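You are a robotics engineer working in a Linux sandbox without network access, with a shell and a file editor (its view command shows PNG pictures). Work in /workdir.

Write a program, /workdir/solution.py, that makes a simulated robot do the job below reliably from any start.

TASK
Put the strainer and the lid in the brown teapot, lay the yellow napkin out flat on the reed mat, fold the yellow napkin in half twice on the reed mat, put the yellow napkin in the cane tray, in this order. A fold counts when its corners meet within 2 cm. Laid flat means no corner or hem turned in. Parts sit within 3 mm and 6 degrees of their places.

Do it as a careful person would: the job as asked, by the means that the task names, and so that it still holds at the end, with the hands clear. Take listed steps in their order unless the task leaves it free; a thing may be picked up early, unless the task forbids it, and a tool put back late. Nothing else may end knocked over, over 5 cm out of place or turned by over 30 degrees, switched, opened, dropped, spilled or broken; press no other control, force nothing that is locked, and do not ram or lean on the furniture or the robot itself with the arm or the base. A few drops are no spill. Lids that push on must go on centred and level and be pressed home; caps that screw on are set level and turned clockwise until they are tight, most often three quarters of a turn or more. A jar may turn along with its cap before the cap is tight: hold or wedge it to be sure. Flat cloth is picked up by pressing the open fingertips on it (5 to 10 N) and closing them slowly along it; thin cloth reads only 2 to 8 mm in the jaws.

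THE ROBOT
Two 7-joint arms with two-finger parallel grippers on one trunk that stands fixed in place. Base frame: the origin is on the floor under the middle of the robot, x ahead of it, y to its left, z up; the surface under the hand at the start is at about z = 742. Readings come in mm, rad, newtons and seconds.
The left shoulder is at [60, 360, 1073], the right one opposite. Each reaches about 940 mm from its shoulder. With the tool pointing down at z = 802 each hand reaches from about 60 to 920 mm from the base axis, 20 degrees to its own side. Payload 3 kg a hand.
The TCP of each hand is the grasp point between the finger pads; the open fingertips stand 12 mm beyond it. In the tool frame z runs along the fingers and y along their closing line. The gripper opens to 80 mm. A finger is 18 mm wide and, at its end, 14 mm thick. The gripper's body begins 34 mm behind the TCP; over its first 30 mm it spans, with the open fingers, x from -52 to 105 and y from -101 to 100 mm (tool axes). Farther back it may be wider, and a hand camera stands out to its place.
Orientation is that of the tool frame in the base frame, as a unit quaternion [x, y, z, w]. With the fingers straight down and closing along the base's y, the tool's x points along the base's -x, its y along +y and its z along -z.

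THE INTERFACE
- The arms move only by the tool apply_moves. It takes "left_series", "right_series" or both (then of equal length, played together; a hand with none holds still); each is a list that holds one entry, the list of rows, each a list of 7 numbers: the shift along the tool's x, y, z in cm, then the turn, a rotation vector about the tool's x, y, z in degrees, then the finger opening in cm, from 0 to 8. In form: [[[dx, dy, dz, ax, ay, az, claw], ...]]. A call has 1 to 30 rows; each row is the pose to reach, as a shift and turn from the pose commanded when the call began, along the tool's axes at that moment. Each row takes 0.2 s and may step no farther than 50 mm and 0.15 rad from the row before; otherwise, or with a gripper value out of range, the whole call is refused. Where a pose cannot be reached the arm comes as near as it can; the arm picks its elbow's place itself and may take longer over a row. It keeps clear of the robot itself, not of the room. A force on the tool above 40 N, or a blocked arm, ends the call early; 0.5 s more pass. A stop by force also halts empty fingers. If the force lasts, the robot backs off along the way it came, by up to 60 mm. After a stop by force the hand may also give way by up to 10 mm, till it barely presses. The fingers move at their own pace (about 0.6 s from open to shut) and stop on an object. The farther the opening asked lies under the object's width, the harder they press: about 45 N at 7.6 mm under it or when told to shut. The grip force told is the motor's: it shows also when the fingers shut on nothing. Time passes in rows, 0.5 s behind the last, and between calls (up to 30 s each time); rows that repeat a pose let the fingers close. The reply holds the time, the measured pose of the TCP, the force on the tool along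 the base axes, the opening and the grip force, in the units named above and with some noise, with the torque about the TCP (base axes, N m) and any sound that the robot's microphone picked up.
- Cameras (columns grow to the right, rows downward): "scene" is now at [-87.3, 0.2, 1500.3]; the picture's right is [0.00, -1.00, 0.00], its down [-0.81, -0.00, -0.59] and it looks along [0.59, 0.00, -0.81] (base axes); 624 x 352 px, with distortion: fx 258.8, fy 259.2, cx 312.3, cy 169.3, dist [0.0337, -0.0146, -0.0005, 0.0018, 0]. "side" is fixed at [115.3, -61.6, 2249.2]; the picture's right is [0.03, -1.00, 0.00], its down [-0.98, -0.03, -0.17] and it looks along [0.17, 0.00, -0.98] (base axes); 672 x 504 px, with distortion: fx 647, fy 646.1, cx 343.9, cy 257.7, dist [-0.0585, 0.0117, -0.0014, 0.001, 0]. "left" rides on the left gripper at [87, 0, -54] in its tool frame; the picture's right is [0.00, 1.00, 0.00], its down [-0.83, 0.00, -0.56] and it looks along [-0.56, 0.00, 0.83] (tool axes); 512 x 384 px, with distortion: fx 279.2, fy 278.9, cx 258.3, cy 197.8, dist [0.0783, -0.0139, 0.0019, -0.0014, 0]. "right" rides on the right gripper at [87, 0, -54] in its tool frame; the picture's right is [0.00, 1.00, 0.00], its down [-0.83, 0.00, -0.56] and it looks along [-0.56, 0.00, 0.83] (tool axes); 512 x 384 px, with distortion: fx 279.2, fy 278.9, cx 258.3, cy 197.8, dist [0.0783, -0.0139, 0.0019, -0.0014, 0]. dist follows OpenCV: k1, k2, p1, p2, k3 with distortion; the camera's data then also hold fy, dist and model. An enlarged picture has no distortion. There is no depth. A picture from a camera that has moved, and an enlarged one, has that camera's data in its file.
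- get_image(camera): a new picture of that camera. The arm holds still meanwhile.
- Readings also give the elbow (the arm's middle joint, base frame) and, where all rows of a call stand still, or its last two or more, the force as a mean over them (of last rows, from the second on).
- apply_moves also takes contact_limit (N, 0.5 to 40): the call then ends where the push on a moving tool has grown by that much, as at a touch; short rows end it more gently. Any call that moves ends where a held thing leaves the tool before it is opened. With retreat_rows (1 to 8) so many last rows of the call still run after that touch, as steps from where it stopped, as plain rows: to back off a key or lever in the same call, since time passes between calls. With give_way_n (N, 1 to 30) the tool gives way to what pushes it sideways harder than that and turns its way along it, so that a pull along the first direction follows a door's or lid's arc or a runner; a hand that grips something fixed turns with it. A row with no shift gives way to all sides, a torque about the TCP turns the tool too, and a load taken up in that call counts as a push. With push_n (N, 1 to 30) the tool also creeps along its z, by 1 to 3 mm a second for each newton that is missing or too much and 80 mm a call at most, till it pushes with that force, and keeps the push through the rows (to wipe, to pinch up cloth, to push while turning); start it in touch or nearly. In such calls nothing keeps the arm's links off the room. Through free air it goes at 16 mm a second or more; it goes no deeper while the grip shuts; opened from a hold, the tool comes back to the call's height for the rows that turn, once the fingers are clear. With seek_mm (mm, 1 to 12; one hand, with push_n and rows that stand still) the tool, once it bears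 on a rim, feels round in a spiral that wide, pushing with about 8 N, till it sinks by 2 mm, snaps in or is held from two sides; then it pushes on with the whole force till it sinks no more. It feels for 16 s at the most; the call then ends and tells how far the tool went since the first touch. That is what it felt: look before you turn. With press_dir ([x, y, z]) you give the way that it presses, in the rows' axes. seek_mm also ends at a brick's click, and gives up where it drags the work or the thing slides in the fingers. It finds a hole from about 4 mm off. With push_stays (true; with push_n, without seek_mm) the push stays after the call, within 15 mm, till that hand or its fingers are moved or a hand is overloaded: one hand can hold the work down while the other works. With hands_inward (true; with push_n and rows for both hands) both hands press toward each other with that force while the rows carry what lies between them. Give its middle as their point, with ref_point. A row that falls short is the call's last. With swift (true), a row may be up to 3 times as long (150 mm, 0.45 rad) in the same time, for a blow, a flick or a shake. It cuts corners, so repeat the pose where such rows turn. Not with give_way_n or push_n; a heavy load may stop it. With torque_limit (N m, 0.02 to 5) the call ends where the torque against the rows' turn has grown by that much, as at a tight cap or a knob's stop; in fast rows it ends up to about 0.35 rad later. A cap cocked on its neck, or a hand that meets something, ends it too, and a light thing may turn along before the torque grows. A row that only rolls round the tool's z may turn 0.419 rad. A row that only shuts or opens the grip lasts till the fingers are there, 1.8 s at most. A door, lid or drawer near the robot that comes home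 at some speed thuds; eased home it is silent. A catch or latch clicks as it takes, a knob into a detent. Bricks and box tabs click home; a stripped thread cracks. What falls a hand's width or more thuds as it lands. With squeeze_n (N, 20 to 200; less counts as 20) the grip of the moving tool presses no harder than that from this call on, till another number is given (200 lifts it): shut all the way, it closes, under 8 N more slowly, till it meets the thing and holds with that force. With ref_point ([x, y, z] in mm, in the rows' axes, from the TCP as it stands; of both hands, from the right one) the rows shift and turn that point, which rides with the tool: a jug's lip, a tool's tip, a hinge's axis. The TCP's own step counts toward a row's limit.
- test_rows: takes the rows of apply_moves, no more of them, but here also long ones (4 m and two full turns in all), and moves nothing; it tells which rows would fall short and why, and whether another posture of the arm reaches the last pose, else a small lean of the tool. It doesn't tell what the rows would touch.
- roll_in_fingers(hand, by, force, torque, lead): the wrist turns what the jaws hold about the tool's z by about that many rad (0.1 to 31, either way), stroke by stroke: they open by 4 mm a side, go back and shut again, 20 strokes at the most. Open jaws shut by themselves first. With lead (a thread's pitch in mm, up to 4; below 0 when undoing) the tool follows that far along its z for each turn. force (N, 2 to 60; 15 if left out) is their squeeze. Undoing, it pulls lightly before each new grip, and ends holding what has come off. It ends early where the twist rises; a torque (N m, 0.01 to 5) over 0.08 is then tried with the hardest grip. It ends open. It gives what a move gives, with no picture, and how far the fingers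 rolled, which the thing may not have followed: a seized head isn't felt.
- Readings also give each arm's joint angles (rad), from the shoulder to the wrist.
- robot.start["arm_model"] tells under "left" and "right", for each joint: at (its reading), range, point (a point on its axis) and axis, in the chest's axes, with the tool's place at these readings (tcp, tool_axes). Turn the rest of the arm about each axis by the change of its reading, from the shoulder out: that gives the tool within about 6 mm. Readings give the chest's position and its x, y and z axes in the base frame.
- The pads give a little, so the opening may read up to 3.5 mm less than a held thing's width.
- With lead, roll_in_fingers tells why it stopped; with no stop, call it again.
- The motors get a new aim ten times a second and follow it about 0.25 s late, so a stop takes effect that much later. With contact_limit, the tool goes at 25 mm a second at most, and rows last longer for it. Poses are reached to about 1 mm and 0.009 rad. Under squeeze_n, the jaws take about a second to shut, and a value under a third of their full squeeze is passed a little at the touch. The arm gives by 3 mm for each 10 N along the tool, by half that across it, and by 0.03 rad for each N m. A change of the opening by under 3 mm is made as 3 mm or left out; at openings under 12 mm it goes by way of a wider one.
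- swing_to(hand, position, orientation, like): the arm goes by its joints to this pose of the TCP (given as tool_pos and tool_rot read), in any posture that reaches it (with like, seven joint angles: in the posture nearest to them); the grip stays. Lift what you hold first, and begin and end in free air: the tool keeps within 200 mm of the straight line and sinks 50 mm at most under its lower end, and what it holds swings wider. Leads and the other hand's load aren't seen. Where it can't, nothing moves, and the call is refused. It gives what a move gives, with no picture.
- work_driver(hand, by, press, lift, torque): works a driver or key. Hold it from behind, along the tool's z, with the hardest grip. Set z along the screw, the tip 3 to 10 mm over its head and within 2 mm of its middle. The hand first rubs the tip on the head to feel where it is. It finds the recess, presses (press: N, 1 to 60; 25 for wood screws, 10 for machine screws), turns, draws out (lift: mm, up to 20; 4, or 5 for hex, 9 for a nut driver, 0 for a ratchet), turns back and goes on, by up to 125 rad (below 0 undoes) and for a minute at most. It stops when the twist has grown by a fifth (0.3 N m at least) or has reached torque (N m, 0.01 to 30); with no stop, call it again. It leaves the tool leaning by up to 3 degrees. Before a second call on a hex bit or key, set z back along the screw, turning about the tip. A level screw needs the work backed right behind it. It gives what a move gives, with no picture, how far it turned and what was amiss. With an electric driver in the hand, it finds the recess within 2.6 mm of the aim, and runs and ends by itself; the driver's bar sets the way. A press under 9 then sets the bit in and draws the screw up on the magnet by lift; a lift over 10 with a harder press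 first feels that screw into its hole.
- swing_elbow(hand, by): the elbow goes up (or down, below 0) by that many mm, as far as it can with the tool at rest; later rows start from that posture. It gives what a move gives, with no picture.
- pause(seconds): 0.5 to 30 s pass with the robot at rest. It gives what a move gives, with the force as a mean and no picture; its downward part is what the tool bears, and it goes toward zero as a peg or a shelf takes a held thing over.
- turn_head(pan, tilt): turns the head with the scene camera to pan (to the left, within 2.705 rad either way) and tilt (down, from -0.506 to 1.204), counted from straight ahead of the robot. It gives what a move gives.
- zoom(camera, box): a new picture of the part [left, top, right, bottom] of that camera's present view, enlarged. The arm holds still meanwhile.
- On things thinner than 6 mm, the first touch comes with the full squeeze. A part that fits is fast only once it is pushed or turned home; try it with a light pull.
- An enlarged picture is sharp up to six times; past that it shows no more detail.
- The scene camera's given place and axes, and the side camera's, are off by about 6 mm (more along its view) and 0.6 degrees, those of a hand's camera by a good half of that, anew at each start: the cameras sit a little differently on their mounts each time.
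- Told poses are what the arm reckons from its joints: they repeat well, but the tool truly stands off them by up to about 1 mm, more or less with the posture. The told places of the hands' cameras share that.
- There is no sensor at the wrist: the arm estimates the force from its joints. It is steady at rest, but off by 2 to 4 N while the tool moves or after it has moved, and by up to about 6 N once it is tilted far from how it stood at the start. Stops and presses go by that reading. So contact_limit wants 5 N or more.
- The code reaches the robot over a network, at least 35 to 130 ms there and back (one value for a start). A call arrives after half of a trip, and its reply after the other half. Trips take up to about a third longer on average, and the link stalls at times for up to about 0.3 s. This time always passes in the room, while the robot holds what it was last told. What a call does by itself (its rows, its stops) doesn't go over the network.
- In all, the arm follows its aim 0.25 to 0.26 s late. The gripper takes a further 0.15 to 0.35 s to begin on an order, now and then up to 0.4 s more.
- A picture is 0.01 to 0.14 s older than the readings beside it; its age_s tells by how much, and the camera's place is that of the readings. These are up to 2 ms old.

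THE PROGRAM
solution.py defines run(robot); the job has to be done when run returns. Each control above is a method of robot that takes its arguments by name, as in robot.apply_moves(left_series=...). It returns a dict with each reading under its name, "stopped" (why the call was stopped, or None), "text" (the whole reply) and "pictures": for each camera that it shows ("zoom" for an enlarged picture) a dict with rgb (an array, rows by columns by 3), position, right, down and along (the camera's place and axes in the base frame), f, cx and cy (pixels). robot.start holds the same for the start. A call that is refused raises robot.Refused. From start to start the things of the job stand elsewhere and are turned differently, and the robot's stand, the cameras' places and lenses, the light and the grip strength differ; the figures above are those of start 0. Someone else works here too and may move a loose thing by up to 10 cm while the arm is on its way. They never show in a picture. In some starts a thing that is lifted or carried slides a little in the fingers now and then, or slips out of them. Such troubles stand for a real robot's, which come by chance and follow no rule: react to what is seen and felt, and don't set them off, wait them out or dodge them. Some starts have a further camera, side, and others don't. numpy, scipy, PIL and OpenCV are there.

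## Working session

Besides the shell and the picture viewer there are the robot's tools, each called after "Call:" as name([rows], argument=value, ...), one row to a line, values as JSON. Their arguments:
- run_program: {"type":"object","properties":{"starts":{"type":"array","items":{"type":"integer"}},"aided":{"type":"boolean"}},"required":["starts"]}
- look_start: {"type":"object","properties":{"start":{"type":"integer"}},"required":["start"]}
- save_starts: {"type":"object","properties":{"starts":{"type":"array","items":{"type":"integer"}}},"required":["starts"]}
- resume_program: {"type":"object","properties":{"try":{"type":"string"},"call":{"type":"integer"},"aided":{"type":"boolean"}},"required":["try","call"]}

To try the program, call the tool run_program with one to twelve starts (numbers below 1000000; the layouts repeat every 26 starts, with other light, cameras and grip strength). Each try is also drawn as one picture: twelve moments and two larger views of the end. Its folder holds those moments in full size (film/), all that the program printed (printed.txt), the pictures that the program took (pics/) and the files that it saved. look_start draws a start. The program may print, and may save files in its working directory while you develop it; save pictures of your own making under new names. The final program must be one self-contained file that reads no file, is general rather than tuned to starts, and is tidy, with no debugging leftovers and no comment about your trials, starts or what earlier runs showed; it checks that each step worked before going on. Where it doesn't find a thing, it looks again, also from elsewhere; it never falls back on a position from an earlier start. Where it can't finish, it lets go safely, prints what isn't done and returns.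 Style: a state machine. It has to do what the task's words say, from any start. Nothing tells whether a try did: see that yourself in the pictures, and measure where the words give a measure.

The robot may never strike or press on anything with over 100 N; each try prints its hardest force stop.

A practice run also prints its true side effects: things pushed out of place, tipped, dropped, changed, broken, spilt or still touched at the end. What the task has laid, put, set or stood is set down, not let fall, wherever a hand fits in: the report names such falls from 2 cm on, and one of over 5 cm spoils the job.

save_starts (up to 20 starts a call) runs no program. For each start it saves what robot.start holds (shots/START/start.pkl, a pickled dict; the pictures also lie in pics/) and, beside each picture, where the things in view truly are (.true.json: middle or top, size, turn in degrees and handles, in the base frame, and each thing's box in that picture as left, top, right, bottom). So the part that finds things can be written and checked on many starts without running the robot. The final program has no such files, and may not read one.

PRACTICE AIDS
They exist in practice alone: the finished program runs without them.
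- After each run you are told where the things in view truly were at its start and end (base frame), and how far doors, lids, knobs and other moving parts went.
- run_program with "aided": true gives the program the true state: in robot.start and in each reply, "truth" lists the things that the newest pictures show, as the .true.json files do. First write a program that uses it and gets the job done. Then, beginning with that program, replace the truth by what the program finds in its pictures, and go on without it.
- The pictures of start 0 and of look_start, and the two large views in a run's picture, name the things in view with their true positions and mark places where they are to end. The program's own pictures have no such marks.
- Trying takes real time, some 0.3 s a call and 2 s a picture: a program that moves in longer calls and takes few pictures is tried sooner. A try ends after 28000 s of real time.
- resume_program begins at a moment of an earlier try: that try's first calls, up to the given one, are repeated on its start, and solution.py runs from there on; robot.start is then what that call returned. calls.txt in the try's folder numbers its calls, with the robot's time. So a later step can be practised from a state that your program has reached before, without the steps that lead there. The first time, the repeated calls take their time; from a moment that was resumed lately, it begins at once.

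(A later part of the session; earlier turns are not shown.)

View /tmp/m.png

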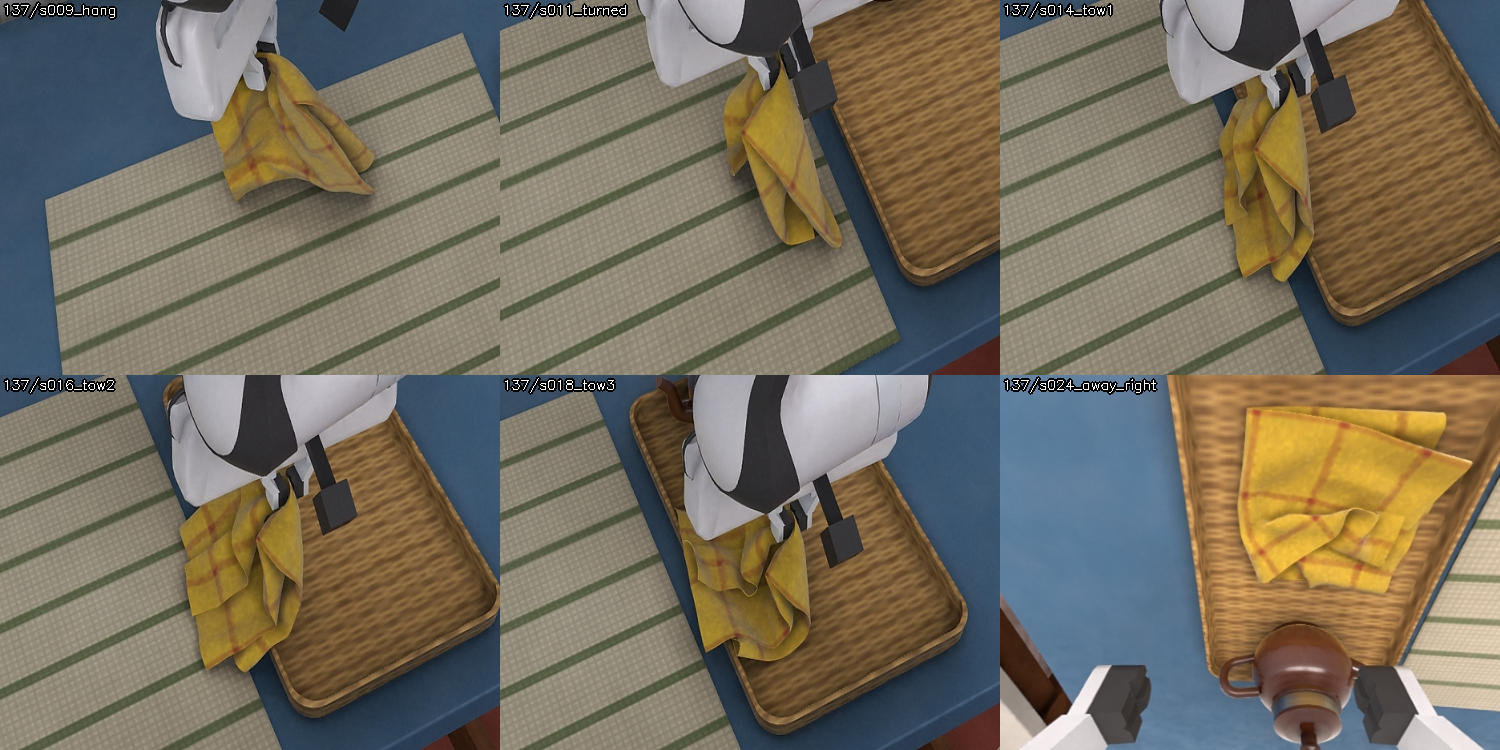

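```bash
cd /workdir; wc -l dev/*.py; cat dev/p_fold.py
```

```text
    77 dev/base0.py
    14 dev/d_draw.py
   182 dev/d_job.py
    36 dev/d_log.py
    21 dev/d_resume.py
   109 dev/d_trace.py
    24 dev/e1.py
    21 dev/e2.py
    99 dev/e3.py
    23 dev/e4.py
   120 dev/e5.py
   205 dev/e6.py
   377 dev/p_cloth.py
   298 dev/p_core.py
   169 dev/p_eyes.py
   226 dev/p_fold.py
     4 dev/p_head.py
    61 dev/p_job.py
   185 dev/p_outline.py
   115 dev/p_shapes.py
   175 dev/p_teapot.py
    51 dev/t1.py
    21 dev/x1.py
    26 dev/x2.py
    24 dev/x3.py
    24 dev/x4.py
    33 dev/x5.py
     1 dev/x_again.py
   122 dev/x_exp.py
    25 dev/x_film.py
   149 dev/x_lab.py
   117 dev/x_lab2.py
    52 dev/x_lab3.py
     1 dev/x_until.py
     2 dev/x_var.py
  3189 total


# ---------------------------------------------------------------- folding and stowing the napkin

# The way of the held edge over the crease: how far along and how high, in lengths of the flap.
ARC = ((0.3, 0.45), (0.65, 0.8), (1.0, 1.0), (1.35, 0.78), (1.65, 0.5), (1.88, 0.2))
# A fold is made with the hands (the one farther from the robot first) this far in from the sides and tilted by this
# much. Only upright fingers get under two loose layers, so the hand at the first crease makes room.
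INSETS = ((14.0, 14.0), (14.0, 10.0))
TILTS = ((0.0, 0.0), (0.0, MOST_TILT))
PAST = (5.0, 5.0)         # mm that the edge is taken past the far end, since the flap draws back
# An edge of one, two or four layers is scooped with the outer finger dipped by this many degrees and the fingertips
# aimed this far under the mat's top; this bite of it is taken, and let go at this height.
Style = namedtuple("Style", "dip firm bite height")
STYLES = (Style(0.5, 3.0, 28.0, 4.0), Style(0.7, 3.0, 38.0, 6.0), Style(1.5, 5.0, 49.0, 6.0))
ROLLED_UP = 6.5           # loose corners that read thicker in the jaws would slip out
# An edge of the napkin: where the hands meet it, and the way out from it.
Edge = namedtuple("Edge", "pair outward")
Fold = namedtuple("Fold", "near over far")
TOW = 70.0                # the fingers tow the packet this high: its end still trails
ASIDE, SKEW = 45.0, 17.0  # held this far beside its middle, it trails this many degrees askew


def corners_of(middle, angle, length, width):
    """A rectangle whose long side has this heading: near right, far right, far left and near left."""
    forward = along((angle + 90) % 180 - 90)
    return middle + np.array([[-1, -1], [1, -1], [1, 1], [-1, 1]]) @ np.array([length * forward, width * across(forward)]) / 2


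class EdgeWork(ClothWork):
    """Taking up an edge with all its layers, and laying it down."""

    @property
    def style(self):
        """The style for the layers that there are; each miss makes the next scoop deeper."""
        style, misses = STYLES[len(self.creases)], min(self.misses, 2)
        return style._replace(dip=style.dip + 0.6 * misses, firm=style.firm + misses, bite=style.bite + 3 * misses)

    def edge_stops(self, edge, dip, steps):
        """A step tells how far inside the edge the inner finger stands, the opening, the height and the pace."""
        pair = edge.pair._replace(dip=-dip * np.sign(edge.outward @ along(edge.pair.angle - 90)))
        return [self.pair_stop(moved(pair, (claw / 2 - inside) * edge.outward), above, claw, step) for inside, claw, above, step in steps]

    def approach_edge(self, edge):
        return self.pair_approach(moved(edge.pair, (4 - self.style.bite / 2) * edge.outward), self.style.bite + 8)

    def take_edge(self, edge, hands):
        """The inner finger pins the edge while the outer one scoops it up. If a layer is missed, the edge is put back."""
        arms, (dip, firm, bite, _) = self.arms, self.style
        down = self.approach_edge(edge)[hands != HANDS:]
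        closing = self.edge_stops(edge, dip, [(bite, claw, -firm, 3) for claw in (bite + 8, *np.linspace(bite + 8, 0, 12), 0)])
        if arms.move(self.joined(down, hands)) and arms.move(self.joined(closing, hands), lead=True):
            spots = {h: edge.pair.middle + SIDE[h] * along(edge.pair.angle) * edge.pair.span / 2 for h in hands}
            loose = [h for h in hands if not self.creases or (spots[h] - edge.pair.middle) @ self.creases[0] <= 0]
            if not any(self.layer_left(h, spots[h], edge.outward) for h in loose):
                self.lift(self.joined(self.edge_stops(edge, dip, [(bite, 0, 5, 3), (bite + 8, 0, 22, 8)]), hands), rest=1)
                if all(0.8 < arms.opening(h) and (h not in loose or arms.opening(h) < ROLLED_UP) for h in hands):
                    return True
            self.lay_edge(edge, hands)
        self.put_down(hands)
        self.misses += 1
        return False

    def layer_left(self, hand, spot, outward):
        """True if cloth still lies at this spot of the edge after the outer finger has swept over it."""
        view = self.eyes.view(hand)
        probes = [at(spot - inside * outward + aside * across(outward), MAT_Z + 1) for inside in (3, 6, 9) for aside in (-4, 0, 4)]
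        columns, rows = np.clip(view.pixels(probes), 0, view.size - 1).astype(int).T
        return np.mean(tint(view.rgb[rows, columns])[:, 1] > 0.45) > 0.3

    def laying_stops(self, edge):
        """The stops for letting go with the inner finger at rest, and for stroking the edge flat while that finger pins it."""
        _, _, bite, height = self.style
        opening = [(bite, claw, height, 5) for claw in (0, 8, 16, 24, 24)]
        back = [(bite, 24, 50, 14), (66, 4, 50, 35), (66, 4, 12, 14), (66, 4, height - 7, 3)]
        stroke = [(66, claw, height - 7, 9) for claw in np.linspace(4, 74, 14)] + [(66, 74, 45, 12)]
        return self.edge_stops(edge, -2.2, opening + back), self.edge_stops(edge, -2.2, stroke)

    def lay_edge(self, edge, hands):
        for stops in self.laying_stops(edge):
            self.arms.move(self.joined(stops, hands), lead=True)


class FoldStates(EdgeWork):
    """Each fold takes the near end by its two corners and lays it on the far end."""

    def plan_fold(self, quad, tilt=0.0):
        """The fold of this quad, whose corners are near right, far right, far left and near left."""
        folds, (dip, _, bite, height) = len(self.creases), self.style
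        insets, tilts = np.array([INSETS[folds], np.maximum(TILTS[folds], tilt)])[:, ::1 if quad[3, 0] > quad[0, 0] else -1]
        near, far = (Pair((left + right + unit(left - right) * np.diff(insets)) / 2, heading(left - right),
                          dist(left, right) - insets.sum(), tilts, dip) for left, right in (quad[[3, 0]], quad[[2, 1]]))
        forward = unit(far.middle - near.middle)
        far = Pair(far.middle + PAST[folds] * forward, far.angle, near.span, tilts, 2.2)
        first, last = moved(near, bite * forward), moved(far, -bite * forward)
        over = [self.pair_stop(blend(first, last, way / 2), rise * dist(first.middle, last.middle) / 2, step=22) for way, rise in ARC]
        return Fold(Edge(near, -forward), over + [self.pair_stop(last, height + 6, step=10)], Edge(far, forward))

    def awkwardness(self, plan):
        """How near the ends of the fold come to the limits of the arms or to the teapot."""
        cost = 0.0
        for stop in (self.approach_edge(plan.near)[-1], *self.laying_stops(plan.far)[1][-2:]):
            for hand, (position, rotation, *_) in stop.items():
                spare = self.arms.spare(hand, position, rotation)
                cost += max(40 - spare, 0) + 0.4 * max(spare - 290, 0) + 500 * abs(rotation[2, 1])
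                cost += 5 * max(165 - dist(position[:2], self.table.pot), 0)
        return cost / 3

    def places_on_mat(self, half):
        """Middles at which a thing that reaches this far along x and y lies well within the mat."""
        room = np.minimum(MAT_HALF - 10 - np.asarray(half), 70)
        return [self.table.mat + room * (x, y) for x in (-1, 0, 1) for y in (-0.3, 0.4, 1)]

    def can_fold(self, plan):
        return self.possible(self.joined(self.approach_edge(plan.near) + plan.over + self.laying_stops(plan.far)[1][-2:]))

    def fold(self, quad):
        self.count("folding the napkin", 16)
        plan = next(filter(self.can_fold, (self.plan_fold(quad, tilt) for tilt in (0, 3, 6))), None)
        if plan is None:
            return self.turn_strip if self.creases else self.draw_near
        if self.take_edge(plan.near, HANDS):
            if self.carry_over(plan.over):
                self.lay_edge(plan.far, HANDS)
                self.napkin_at, self.misses = (quad.sum(0) + 2 * quad[1:3].sum(0)) / 8, 0
                self.creases.append(plan.near.outward)
            self.put_down(HANDS)
        return self.check_fold if self.creases else self.spread

    def carry_over(self, stops):
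        return self.arms.move(self.joined(stops), rest=1)

    def fold_once(self):
        return self.fold(self.quad)

    def draw_near(self):
        middle, angle = self.quad.mean(0), self.crosswise()
        if not self.slide(middle - 60 * along(angle - 90), angle, self.work_place(58) - middle, 90 - angle):
            return self.lay_again
        return self.spread

    def strip_places(self, middle):
        """How the strip may lie for the second fold, as (heading, middle, fold), the handiest first."""
        options = []
        for goal in (33, 147):
            corners = corners_of(np.zeros(2), goal, NAPKIN, NAPKIN / 2)
            options += [(goal, place, self.plan_fold(place + corners)) for place in self.places_on_mat(corners.max(0))]
        return sorted(options, key=lambda o: self.awkwardness(o[2]) + 0.05 * dist(o[1], middle))

    def turn_strip(self):
        """Slides the strip round until it points away, as far as the arms need to work side by side at its ends."""
        self.count("turning the napkin", 10)
        middle, _, long = self.napkin.box()
        angle = heading(long) % 180
        for goal, place, plan in self.strip_places(middle):
            if self.can_fold(plan) and self.slide(middle, angle, place - middle, goal - angle):
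                self.creases[0] = along(heading(self.creases[0]) + goal - angle)
                return self.check_fold
        return self.start_over

    def fold_again(self):
        return self.fold(self.napkin.lengthwise())

    def lies_folded(self, napkin):
        """True if the outline is the rectangle that the folds so far should leave."""
        _, short, long = napkin.box()
        size = np.linalg.norm([short, long], axis=1)
        return bool((np.abs(size - (NAPKIN / 2, NAPKIN / len(self.creases))) < 19).all()) and napkin.area > 0.85 * size.prod()

    def check_fold(self):
        self.napkin = self.see_napkin()
        if not self.lies_folded(self.napkin):
            return self.start_over
        if len(self.creases) == 1:
            return self.fold_again if abs(self.creases[0][1]) > 0.7 else self.turn_strip
        self.done("fold the napkin in half twice")
        self.table.find_tray()
        return self.stow

    def start_over(self):
        self.count("folding the napkin afresh", 4)
        self.held, self.stalls, self.widest, self.misses, self.creases = [], 0, 0.0, 0, []
        for what in ("spreading the napkin", "smoothing the napkin", "drawing the napkin taut"):
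            del self.tries[what]
        return self.spread

    def stow(self):
        """Takes the packet by its open end, next to the four corners, and tows it over the rim into the tray."""
        self.count("stowing the napkin", 8)
        arms, table, hands = self.arms, self.table, HANDS[1:]
        middle, *sides = self.napkin.box()
        aside, outward = (min((sign * unit(side) for side in sides for sign in (1, -1)), key=crease.dot) for crease in self.creases)
        side = np.sign(aside @ across(outward))
        near = Edge(Pair(self.napkin.nearest(middle + NAPKIN / 4 * outward + ASIDE * aside), heading(outward) + 90, 0.0, 0.0), outward)
        lengthwise = along(table.tray_yaw)
        place = table.tray - (62 + 12 * side) * lengthwise
        far = Edge(Pair(place + (side * ASIDE) * lengthwise - 77 * across(lengthwise), table.tray_yaw, 0.0, 0.0), -across(lengthwise))
        arms.travel({"right": self.approach_edge(near)[1]["right"], "left": self.eyes.parked("left", near.pair.middle)})
        if not self.take_edge(near, hands):
            return self.check_fold
        if not arms.move(self.joined(self.tow_stops(near, far, side), hands)):
            self.put_down(hands)
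            return self.check_fold
        self.lay_edge(far, hands)
        self.napkin_at, self.misses = place, 0
        return self.check_stowed

    def tow_stops(self, near, far, side):
        """A curve on which the packet swings round behind the hand, then straight over the rim and down."""
        course, start = along(heading(far.outward) + side * SKEW), self.arms.aim["right"][0][:2]
        end = far.pair.middle - self.style.bite * far.outward
        knots = np.array([start, start + 90 * along(heading(near.outward) + side * SKEW - 55), end - 270 * course, end - 200 * course])
        stops = []
        for share in np.linspace(0, 1, 11)[1:]:
            spot = np.array([1, 3, 3, 1]) * share ** np.arange(4) * (1 - share) ** np.arange(3, -1, -1) @ knots
            pair = blend(near.pair, far.pair, min(1.6 * share, 1))._replace(middle=spot)
            stops.append(self.pair_stop(pair, 30 + (TOW - 30) * share, step=18))
        return stops + [self.pair_stop(far.pair._replace(middle=end - back * course), above, step=step)
                        for back, above, step in ((160, TOW, 20), (75, TOW - 3, 18), (42, 50, 15), (15, 25, 15), (0, 8, 8))]

    def check_stowed(self):
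        napkin = self.see_napkin()
        if not (self.lies_folded(napkin) and self.table.in_tray(napkin.edge, 3).all()):
            return self.start_over
        self.done("put the napkin in the tray")
        return None
```

```bash
cd /workdir; cat dev/p_job.py; cat dev/d_trace.py; cat tools/mk.sh
```

```text
# ---------------------------------------------------------------- the job

class Job(TeapotStates, SpreadStates, FoldStates):
    """Each state is a method that does one step and returns the next state, or None at the end."""

    STEPS = ("put the strainer in the teapot", "put the lid on the teapot", "lay the napkin out flat",
             "fold the napkin in half twice", "put the napkin in the tray")

    def __init__(self, robot):
        self.arms = Arms(robot)
        self.eyes = Eyes(self.arms)
        self.table = Table(self.arms, self.eyes)
        self.chance = np.random.default_rng(0)
        self.tries, self.steps_done = Counter(), 0
        self.part, self.spot, self.foot, self.hand, self.clutter = STRAINER, None, None, None, {}
        self.napkin, self.napkin_at, self.plan = None, None, None
        self.held, self.stalls, self.widest, self.misses = [], 0, 0.0, 0
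        self.quad, self.flaw, self.worst, self.cures = None, None, 0, np.zeros(8, int)
        self.creases = []  # for each fold made, the way from the napkin's middle to the crease

    def count(self, what, limit):
        self.tries[what] += 1
        if self.tries[what] > limit:
            raise Stuck(f"{what} did not work")

    def done(self, step):
        self.steps_done = self.STEPS.index(step) + 1

    def undo(self, step):
        self.steps_done = self.STEPS.index(step)

    def survey(self):
        self.table.find_mat()
        self.table.find_tray()
        return self.find_part

    def withdraw(self):
        """Sets down what a hand may still have and takes both hands away."""
        for hand in HANDS:
            if self.arms.claw[hand] == 0:
                if self.arms.opening(hand) > 0.8:
                    self.arms.move({hand: [To(at(self.arms.aim[hand][0], MAT_Z + 20), step=5)]}, contact_limit=5)
                self.arms.move({hand: [To(claw=80.0), To()]})
        self.arms.travel({hand: self.eyes.parked(hand, (0, 0)) for hand in HANDS})

    def work(self):
        state = self.survey
        try:
            while state:
                state = state()
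        except (Stuck, self.arms.robot.Refused) as trouble:
            print(f"Stopped: {trouble}.")
        self.withdraw()
        left = self.STEPS[self.steps_done:]
        print("Not done: " + "; ".join(left) + "." if left else "All steps are done.")


def run(robot):
    Job(robot).work()


# ======== development only
import os, time, pickle, re, json, traceback
np.set_printoptions(precision=1, suppress=True, linewidth=200)
T0=time.time(); LOG=open('log.txt','a'); START=int((re.findall(r'start(\d+)',os.getcwd()) or [0])[-1])
TRUTH={}; NCALL=[0]; NOW=[0.]; STATE=['']; JOB=[None]; HOOK={}
def log(*a): print(f'[{NCALL[0]} {NOW[0]:.0f}s {time.time()-T0:.0f}]',*a,file=LOG,flush=True)
def note_truth(r):
    for t in r.get('truth',[]): TRUTH[t['name']]=t
def cloth():
    n=TRUTH.get('yellow napkin')
    if not n: return ''
    C=np.array(n['own_corners']); D=np.linalg.norm(C[:,None]-C,axis=-1)
    return f"open {n['lies_open']} near {np.sort(D,1)[:,1].max():.0f} all {D.max():.0f} {C.astype(int).tolist()}"
def parts(): return [(k[-6:],TRUTH[k]['centre'],TRUTH[k]['tilt']) for k in ('teapot strainer','brown teapot lid','brown teapot') if k in TRUTH]
def hands(): 
    a=JOB[0].arms; return ' '.join(f"{h[0].upper()}{a.pose(h)[0]} F{a.force(h)} o{a.opening(h)} g{a.grip(h)}" for h in HANDS)
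class Spy:
    def __init__(s,robot): s.r=robot; s.start=robot.start; s.Refused=robot.Refused; note_truth(robot.start)
    def __getattr__(s,name):
        def f(**a):
            NCALL[0]+=1
            try: r=getattr(s.r,name)(**a)
            except s.Refused as e: log('   REFUSED',name,str(e)[:200]); raise
            note_truth(r); NOW[0]=r.get('t',NOW[0])
            if name=='apply_moves' and HOOK.get('text'): log(r['text'][:1500])
            if name=='swing_to': log('   SWING',a['hand'],'like' in a)
            if r.get('stopped'): log('   STOP',r['stopped'][:90],[r.get(h+'_opening') for h in HANDS])
            if name in('apply_moves','test_rows') and ('short' in r['text'] or 'sound' in r['text']): log('   TEXT' if name!='test_rows' else '   TEST',[l[:170] for l in r['text'].split('\n') if 'short' in l or 'sound' in l])
            if name=='apply_moves' and ('push_n' in a or 'contact_limit' in a): log('   moved',{k:v for k,v in a.items() if k in('push_n','contact_limit')},*[f"{h[0].upper()}{np.array(r[h+'_tool_pos'])} F{np.array(r[h+'_ft_force'])} o{r[h+'_opening']}" for h in HANDS if h+'_series' in a])
            return r
        return f
def wrap_method(cls,name,after):
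    old=getattr(cls,name)
    def new(self,*a,**k):
        r=old(self,*a,**k); after(self,r,*a,**k); return r
    new.__name__=name; setattr(cls,name,new)
def _moved(s,r,ways,*a,**k):
    off={h:(round(dist(s.pose(h)[0],s.aim[h][0]),1),round(float(Rotation.from_matrix(s.aim[h][1].T@s.pose(h)[1]).magnitude()),3)) for h in ways}
    if not r or any(a>3.5 and s.pose(h)[0][2]>775 or b>.03 for h,(a,b) in off.items()): log('   move',r,off)
wrap_method(Arms,'move',_moved)
def keep(tag,view,**more):
    t=JOB[0].table
    pickle.dump(dict(view={**view.__dict__,'rgb':view.rgb.astype(np.float16)},truth=dict(TRUTH),state=STATE[0],mat=t.mat,tray=t.tray,tray_yaw=t.tray_yaw,pot=t.pot,**more),open(f'v{NCALL[0]:04d}_{STATE[0]}_{tag}.pkl','wb'))
LAST=[None]
def _seen(s,r,cam,*a): LAST[0]=(r,cam); (STATE[0] in('survey','find_part','pick_part','seat_part','check_seat','fold_once','fold_again','stow') and keep(cam,r))
wrap_method(Eyes,'view',_seen); wrap_method(Eyes,'close_up',_seen)
def quadlog(o):
    if o.area<7e4: return ''
    q=np.array([f.point for f in o.flaws()[::2]]); return 'L'+str(np.r_[np.linalg.norm(np.roll(q,-1,0)-q,axis=1),dist(q[0],q[2]),dist(q[1],q[3])].round().astype(int))
def _napkin(s,o):
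    keep('napkin',LAST[0][0],hand=LAST[0][1],c=o.middle,did=HOOK.get('did',''),held=s.held,creases=list(s.creases)); b=o.box()
    log('NAPKIN after',HOOK.get('did',''),'area',round(o.area/841),'box',np.linalg.norm(b[1:],axis=1),'flaws',np.array([f.size for f in o.flaws()]) if o.area>7e4 else '',cloth(),quadlog(o))
wrap_method(ClothWork,'see_napkin',_napkin)
def _closer(s,o):
    if STATE[0] in('check_fold','check_stowed'):
        h=LAST[0][1]; keep('close',s.eyes.close_up(h,at(o.middle,MAT_Z),175 if len(s.creases)==1 else 115),hand=h,c=o.middle,did=HOOK.get('did',''),creases=list(s.creases))
wrap_method(ClothWork,'see_napkin',_closer)
wrap_method(ClothWork,'pinch',lambda s,r,g: log('   pinch',r,[(x.spot,round(x.yaw),x.tilt,int(x.out.any())) for x in g.values()],[s.arms.opening(h) for h in g]))
wrap_method(ClothWork,'press',lambda s,r,g: log('   press',[(round(float(r[h]-s.touch(g[h])[2]),1),float(s.arms.force(h)[2])) for h in g]))
wrap_method(ClothWork,'slide',lambda s,r,*a,**k: log('   slide',r,*a))
wrap_method(ClothWork,'lift',lambda s,r,w,**k: log('   lift',r,[(s.arms.opening(h),s.arms.grip(h)) for h in w],cloth() if STATE[0][:4] in('fold','stow') else ''))
def C4(): return np.array(TRUTH['yellow napkin']['own_corners'],float)
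def stage(tag): log('   STAGE',tag,json.dumps(dict(C=C4().tolist(),L=JOB[0].arms.pose('left')[0].tolist(),R=JOB[0].arms.pose('right')[0].tolist(),o=[JOB[0].arms.opening(h) for h in HANDS])))
def zkeep(j,tag,w=120):
    for h in HANDS:
        r=j.arms.call('zoom',camera=h,box=[256-w,max(384-int(w*1.5),0),256+w,384]); keep(tag+'_'+h,View(r['pictures']['zoom'],j.eyes.gains[h]).remounted(j.eyes.errors[h]),pose=j.arms.pose(h))
def _over(s,stops):
    stage('grip')
    r=s.arms.move(s.joined(stops),rest=1); stage('arc7'); return r
if HOOK.get('split',True): FoldStates.carry_over=_over
def _letgo(s,edge,hands):
    stage('down')
    for k,stops in enumerate(s.laying_stops(edge)): s.arms.move(s.joined(stops,hands),lead=True); k or stage('open')
EdgeWork.lay_edge=_letgo
wrap_method(EdgeWork,'layer_left',lambda s,r,h,p,o: log('   left',h,r,s.arms.opening(h),json.dumps([np.round(p,1).tolist(),np.round(o,3).tolist()])))
_fold=FoldStates.fold
def _fold2(s,quad): log('   QUAD',json.dumps(np.round(quad,1).tolist())); stage('start'); return _fold(s,quad)
FoldStates.fold=_fold2
wrap_method(FoldStates,'stow',lambda s,r: stage('stowed'))
wrap_method(EdgeWork,'take_edge',lambda s,r,*a: len(s.creases)==2 and stage('scooped'))
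wrap_method(FoldStates,'fold',lambda s,r,*a: (stage('done'),log('   fold',r.__name__,s.napkin_at,s.creases)))
wrap_method(TeapotStates,'see_part',lambda s,r,*a,**k: log('   see',r,parts()[int(s.part is LID):][:1]))
wrap_method(Table,'pot_in',lambda s,r,*a: log('   pot',r,parts()))
wrap_method(Table,'find_mat',lambda s,r: log('   mat',s.mat,TRUTH.get('reed mat',{}).get('top'),s.eyes.errors['left'],s.eyes.errors['right']))
wrap_method(Table,'find_tray',lambda s,r: log('   tray',s.tray,s.tray_yaw,TRUTH.get('cane tray',{}).get('centre')))
MEMO=('chance','tries','steps_done','spot','foot','hand','clutter','napkin_at','held','stalls','widest','misses','quad','cures','creases')
def memo(j): return dict(job={k:getattr(j,k) for k in MEMO},lid=j.part is LID,table={k:getattr(j.table,k) for k in('mat','tray','pot','tray_yaw')},eyes=dict(errors=j.eyes.errors,gains=j.eyes.gains,mount=j.eyes.mount,lens={h:v.__dict__ for h,v in j.eyes.lens.items()}),start={k:j.arms.robot.start[k] for k in('arm_model','chest position','pictures')},claw=j.arms.claw,aim=j.arms.aim,truth=dict(TRUTH))
def drive(j,state,limit):
    JOB[0]=j; prev=''
    try:
        while state and NOW[0]<limit and state.__name__!=HOOK.get('until'):
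            STATE[0]=n=state.__name__
            if n in('spread','check_fold','find_part','check_stowed'): pickle.dump(memo(j),open(f'memo{NCALL[0]:04d}_{n}.pkl','wb'))
            if n in('drag','lay','comb','iron','tauten','turn_round','fold_once','fold_again','turn_strip','draw_near','stow','knead') or n=='centre' and prev!='comb': HOOK['did']=n+(str(j.worst) if n in('comb','iron') else '')
            log('STATE',n,*(parts() if n in('check_seat','part_slipped') or n=='spread' and 'did' not in HOOK else []))
            state=state(); prev=n
            if state is None and HOOK.get('again'): log('DONE',cloth()); j.tries.clear(); state=j.start_over
    except Stuck as e: log('STUCK',e); print('Stuck',e)
    except Exception: log('CRASH',traceback.format_exc()); print(traceback.format_exc())
    j.withdraw(); log('END',j.steps_done,cloth()); print('steps',j.steps_done,'t',NOW[0])
def revive(robot,path):
    m=pickle.load(open(path,'rb')); r=robot.pause(seconds=0.5); robot.start={**r,**m['start']}; TRUTH.update(m['truth']); j=Job(robot)
    for k,v in m['job'].items(): setattr(j,k,v)
    for k,v in m['table'].items(): setattr(j.table,k,v)
    j.part=LID if m['lid'] else STRAINER; j.eyes.errors=m['eyes']['errors']; j.eyes.gains=m['eyes']['gains']; j.eyes.mount=m['eyes']['mount'];  JOB[0]=j; return j
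def run(robot):
    j=Job(Spy(robot)); drive(j,j.survey,LIMIT)
#!/bin/bash
# mk.sh            clean build;   mk.sh LIMIT [extra.py]   development build
cd /workdir/dev; cat p_head.py p_core.py p_shapes.py p_outline.py p_eyes.py p_teapot.py p_cloth.py p_fold.py p_job.py > ../solution.py
if [ -n "$1" ]; then cat d_trace.py >> ../solution.py; echo "LIMIT=$1" >> ../solution.py; fi
if [ -n "$2" ]; then cat $2 >> ../solution.py; fi
python3 -m py_compile ../solution.py && wc -l ../solution.py
```

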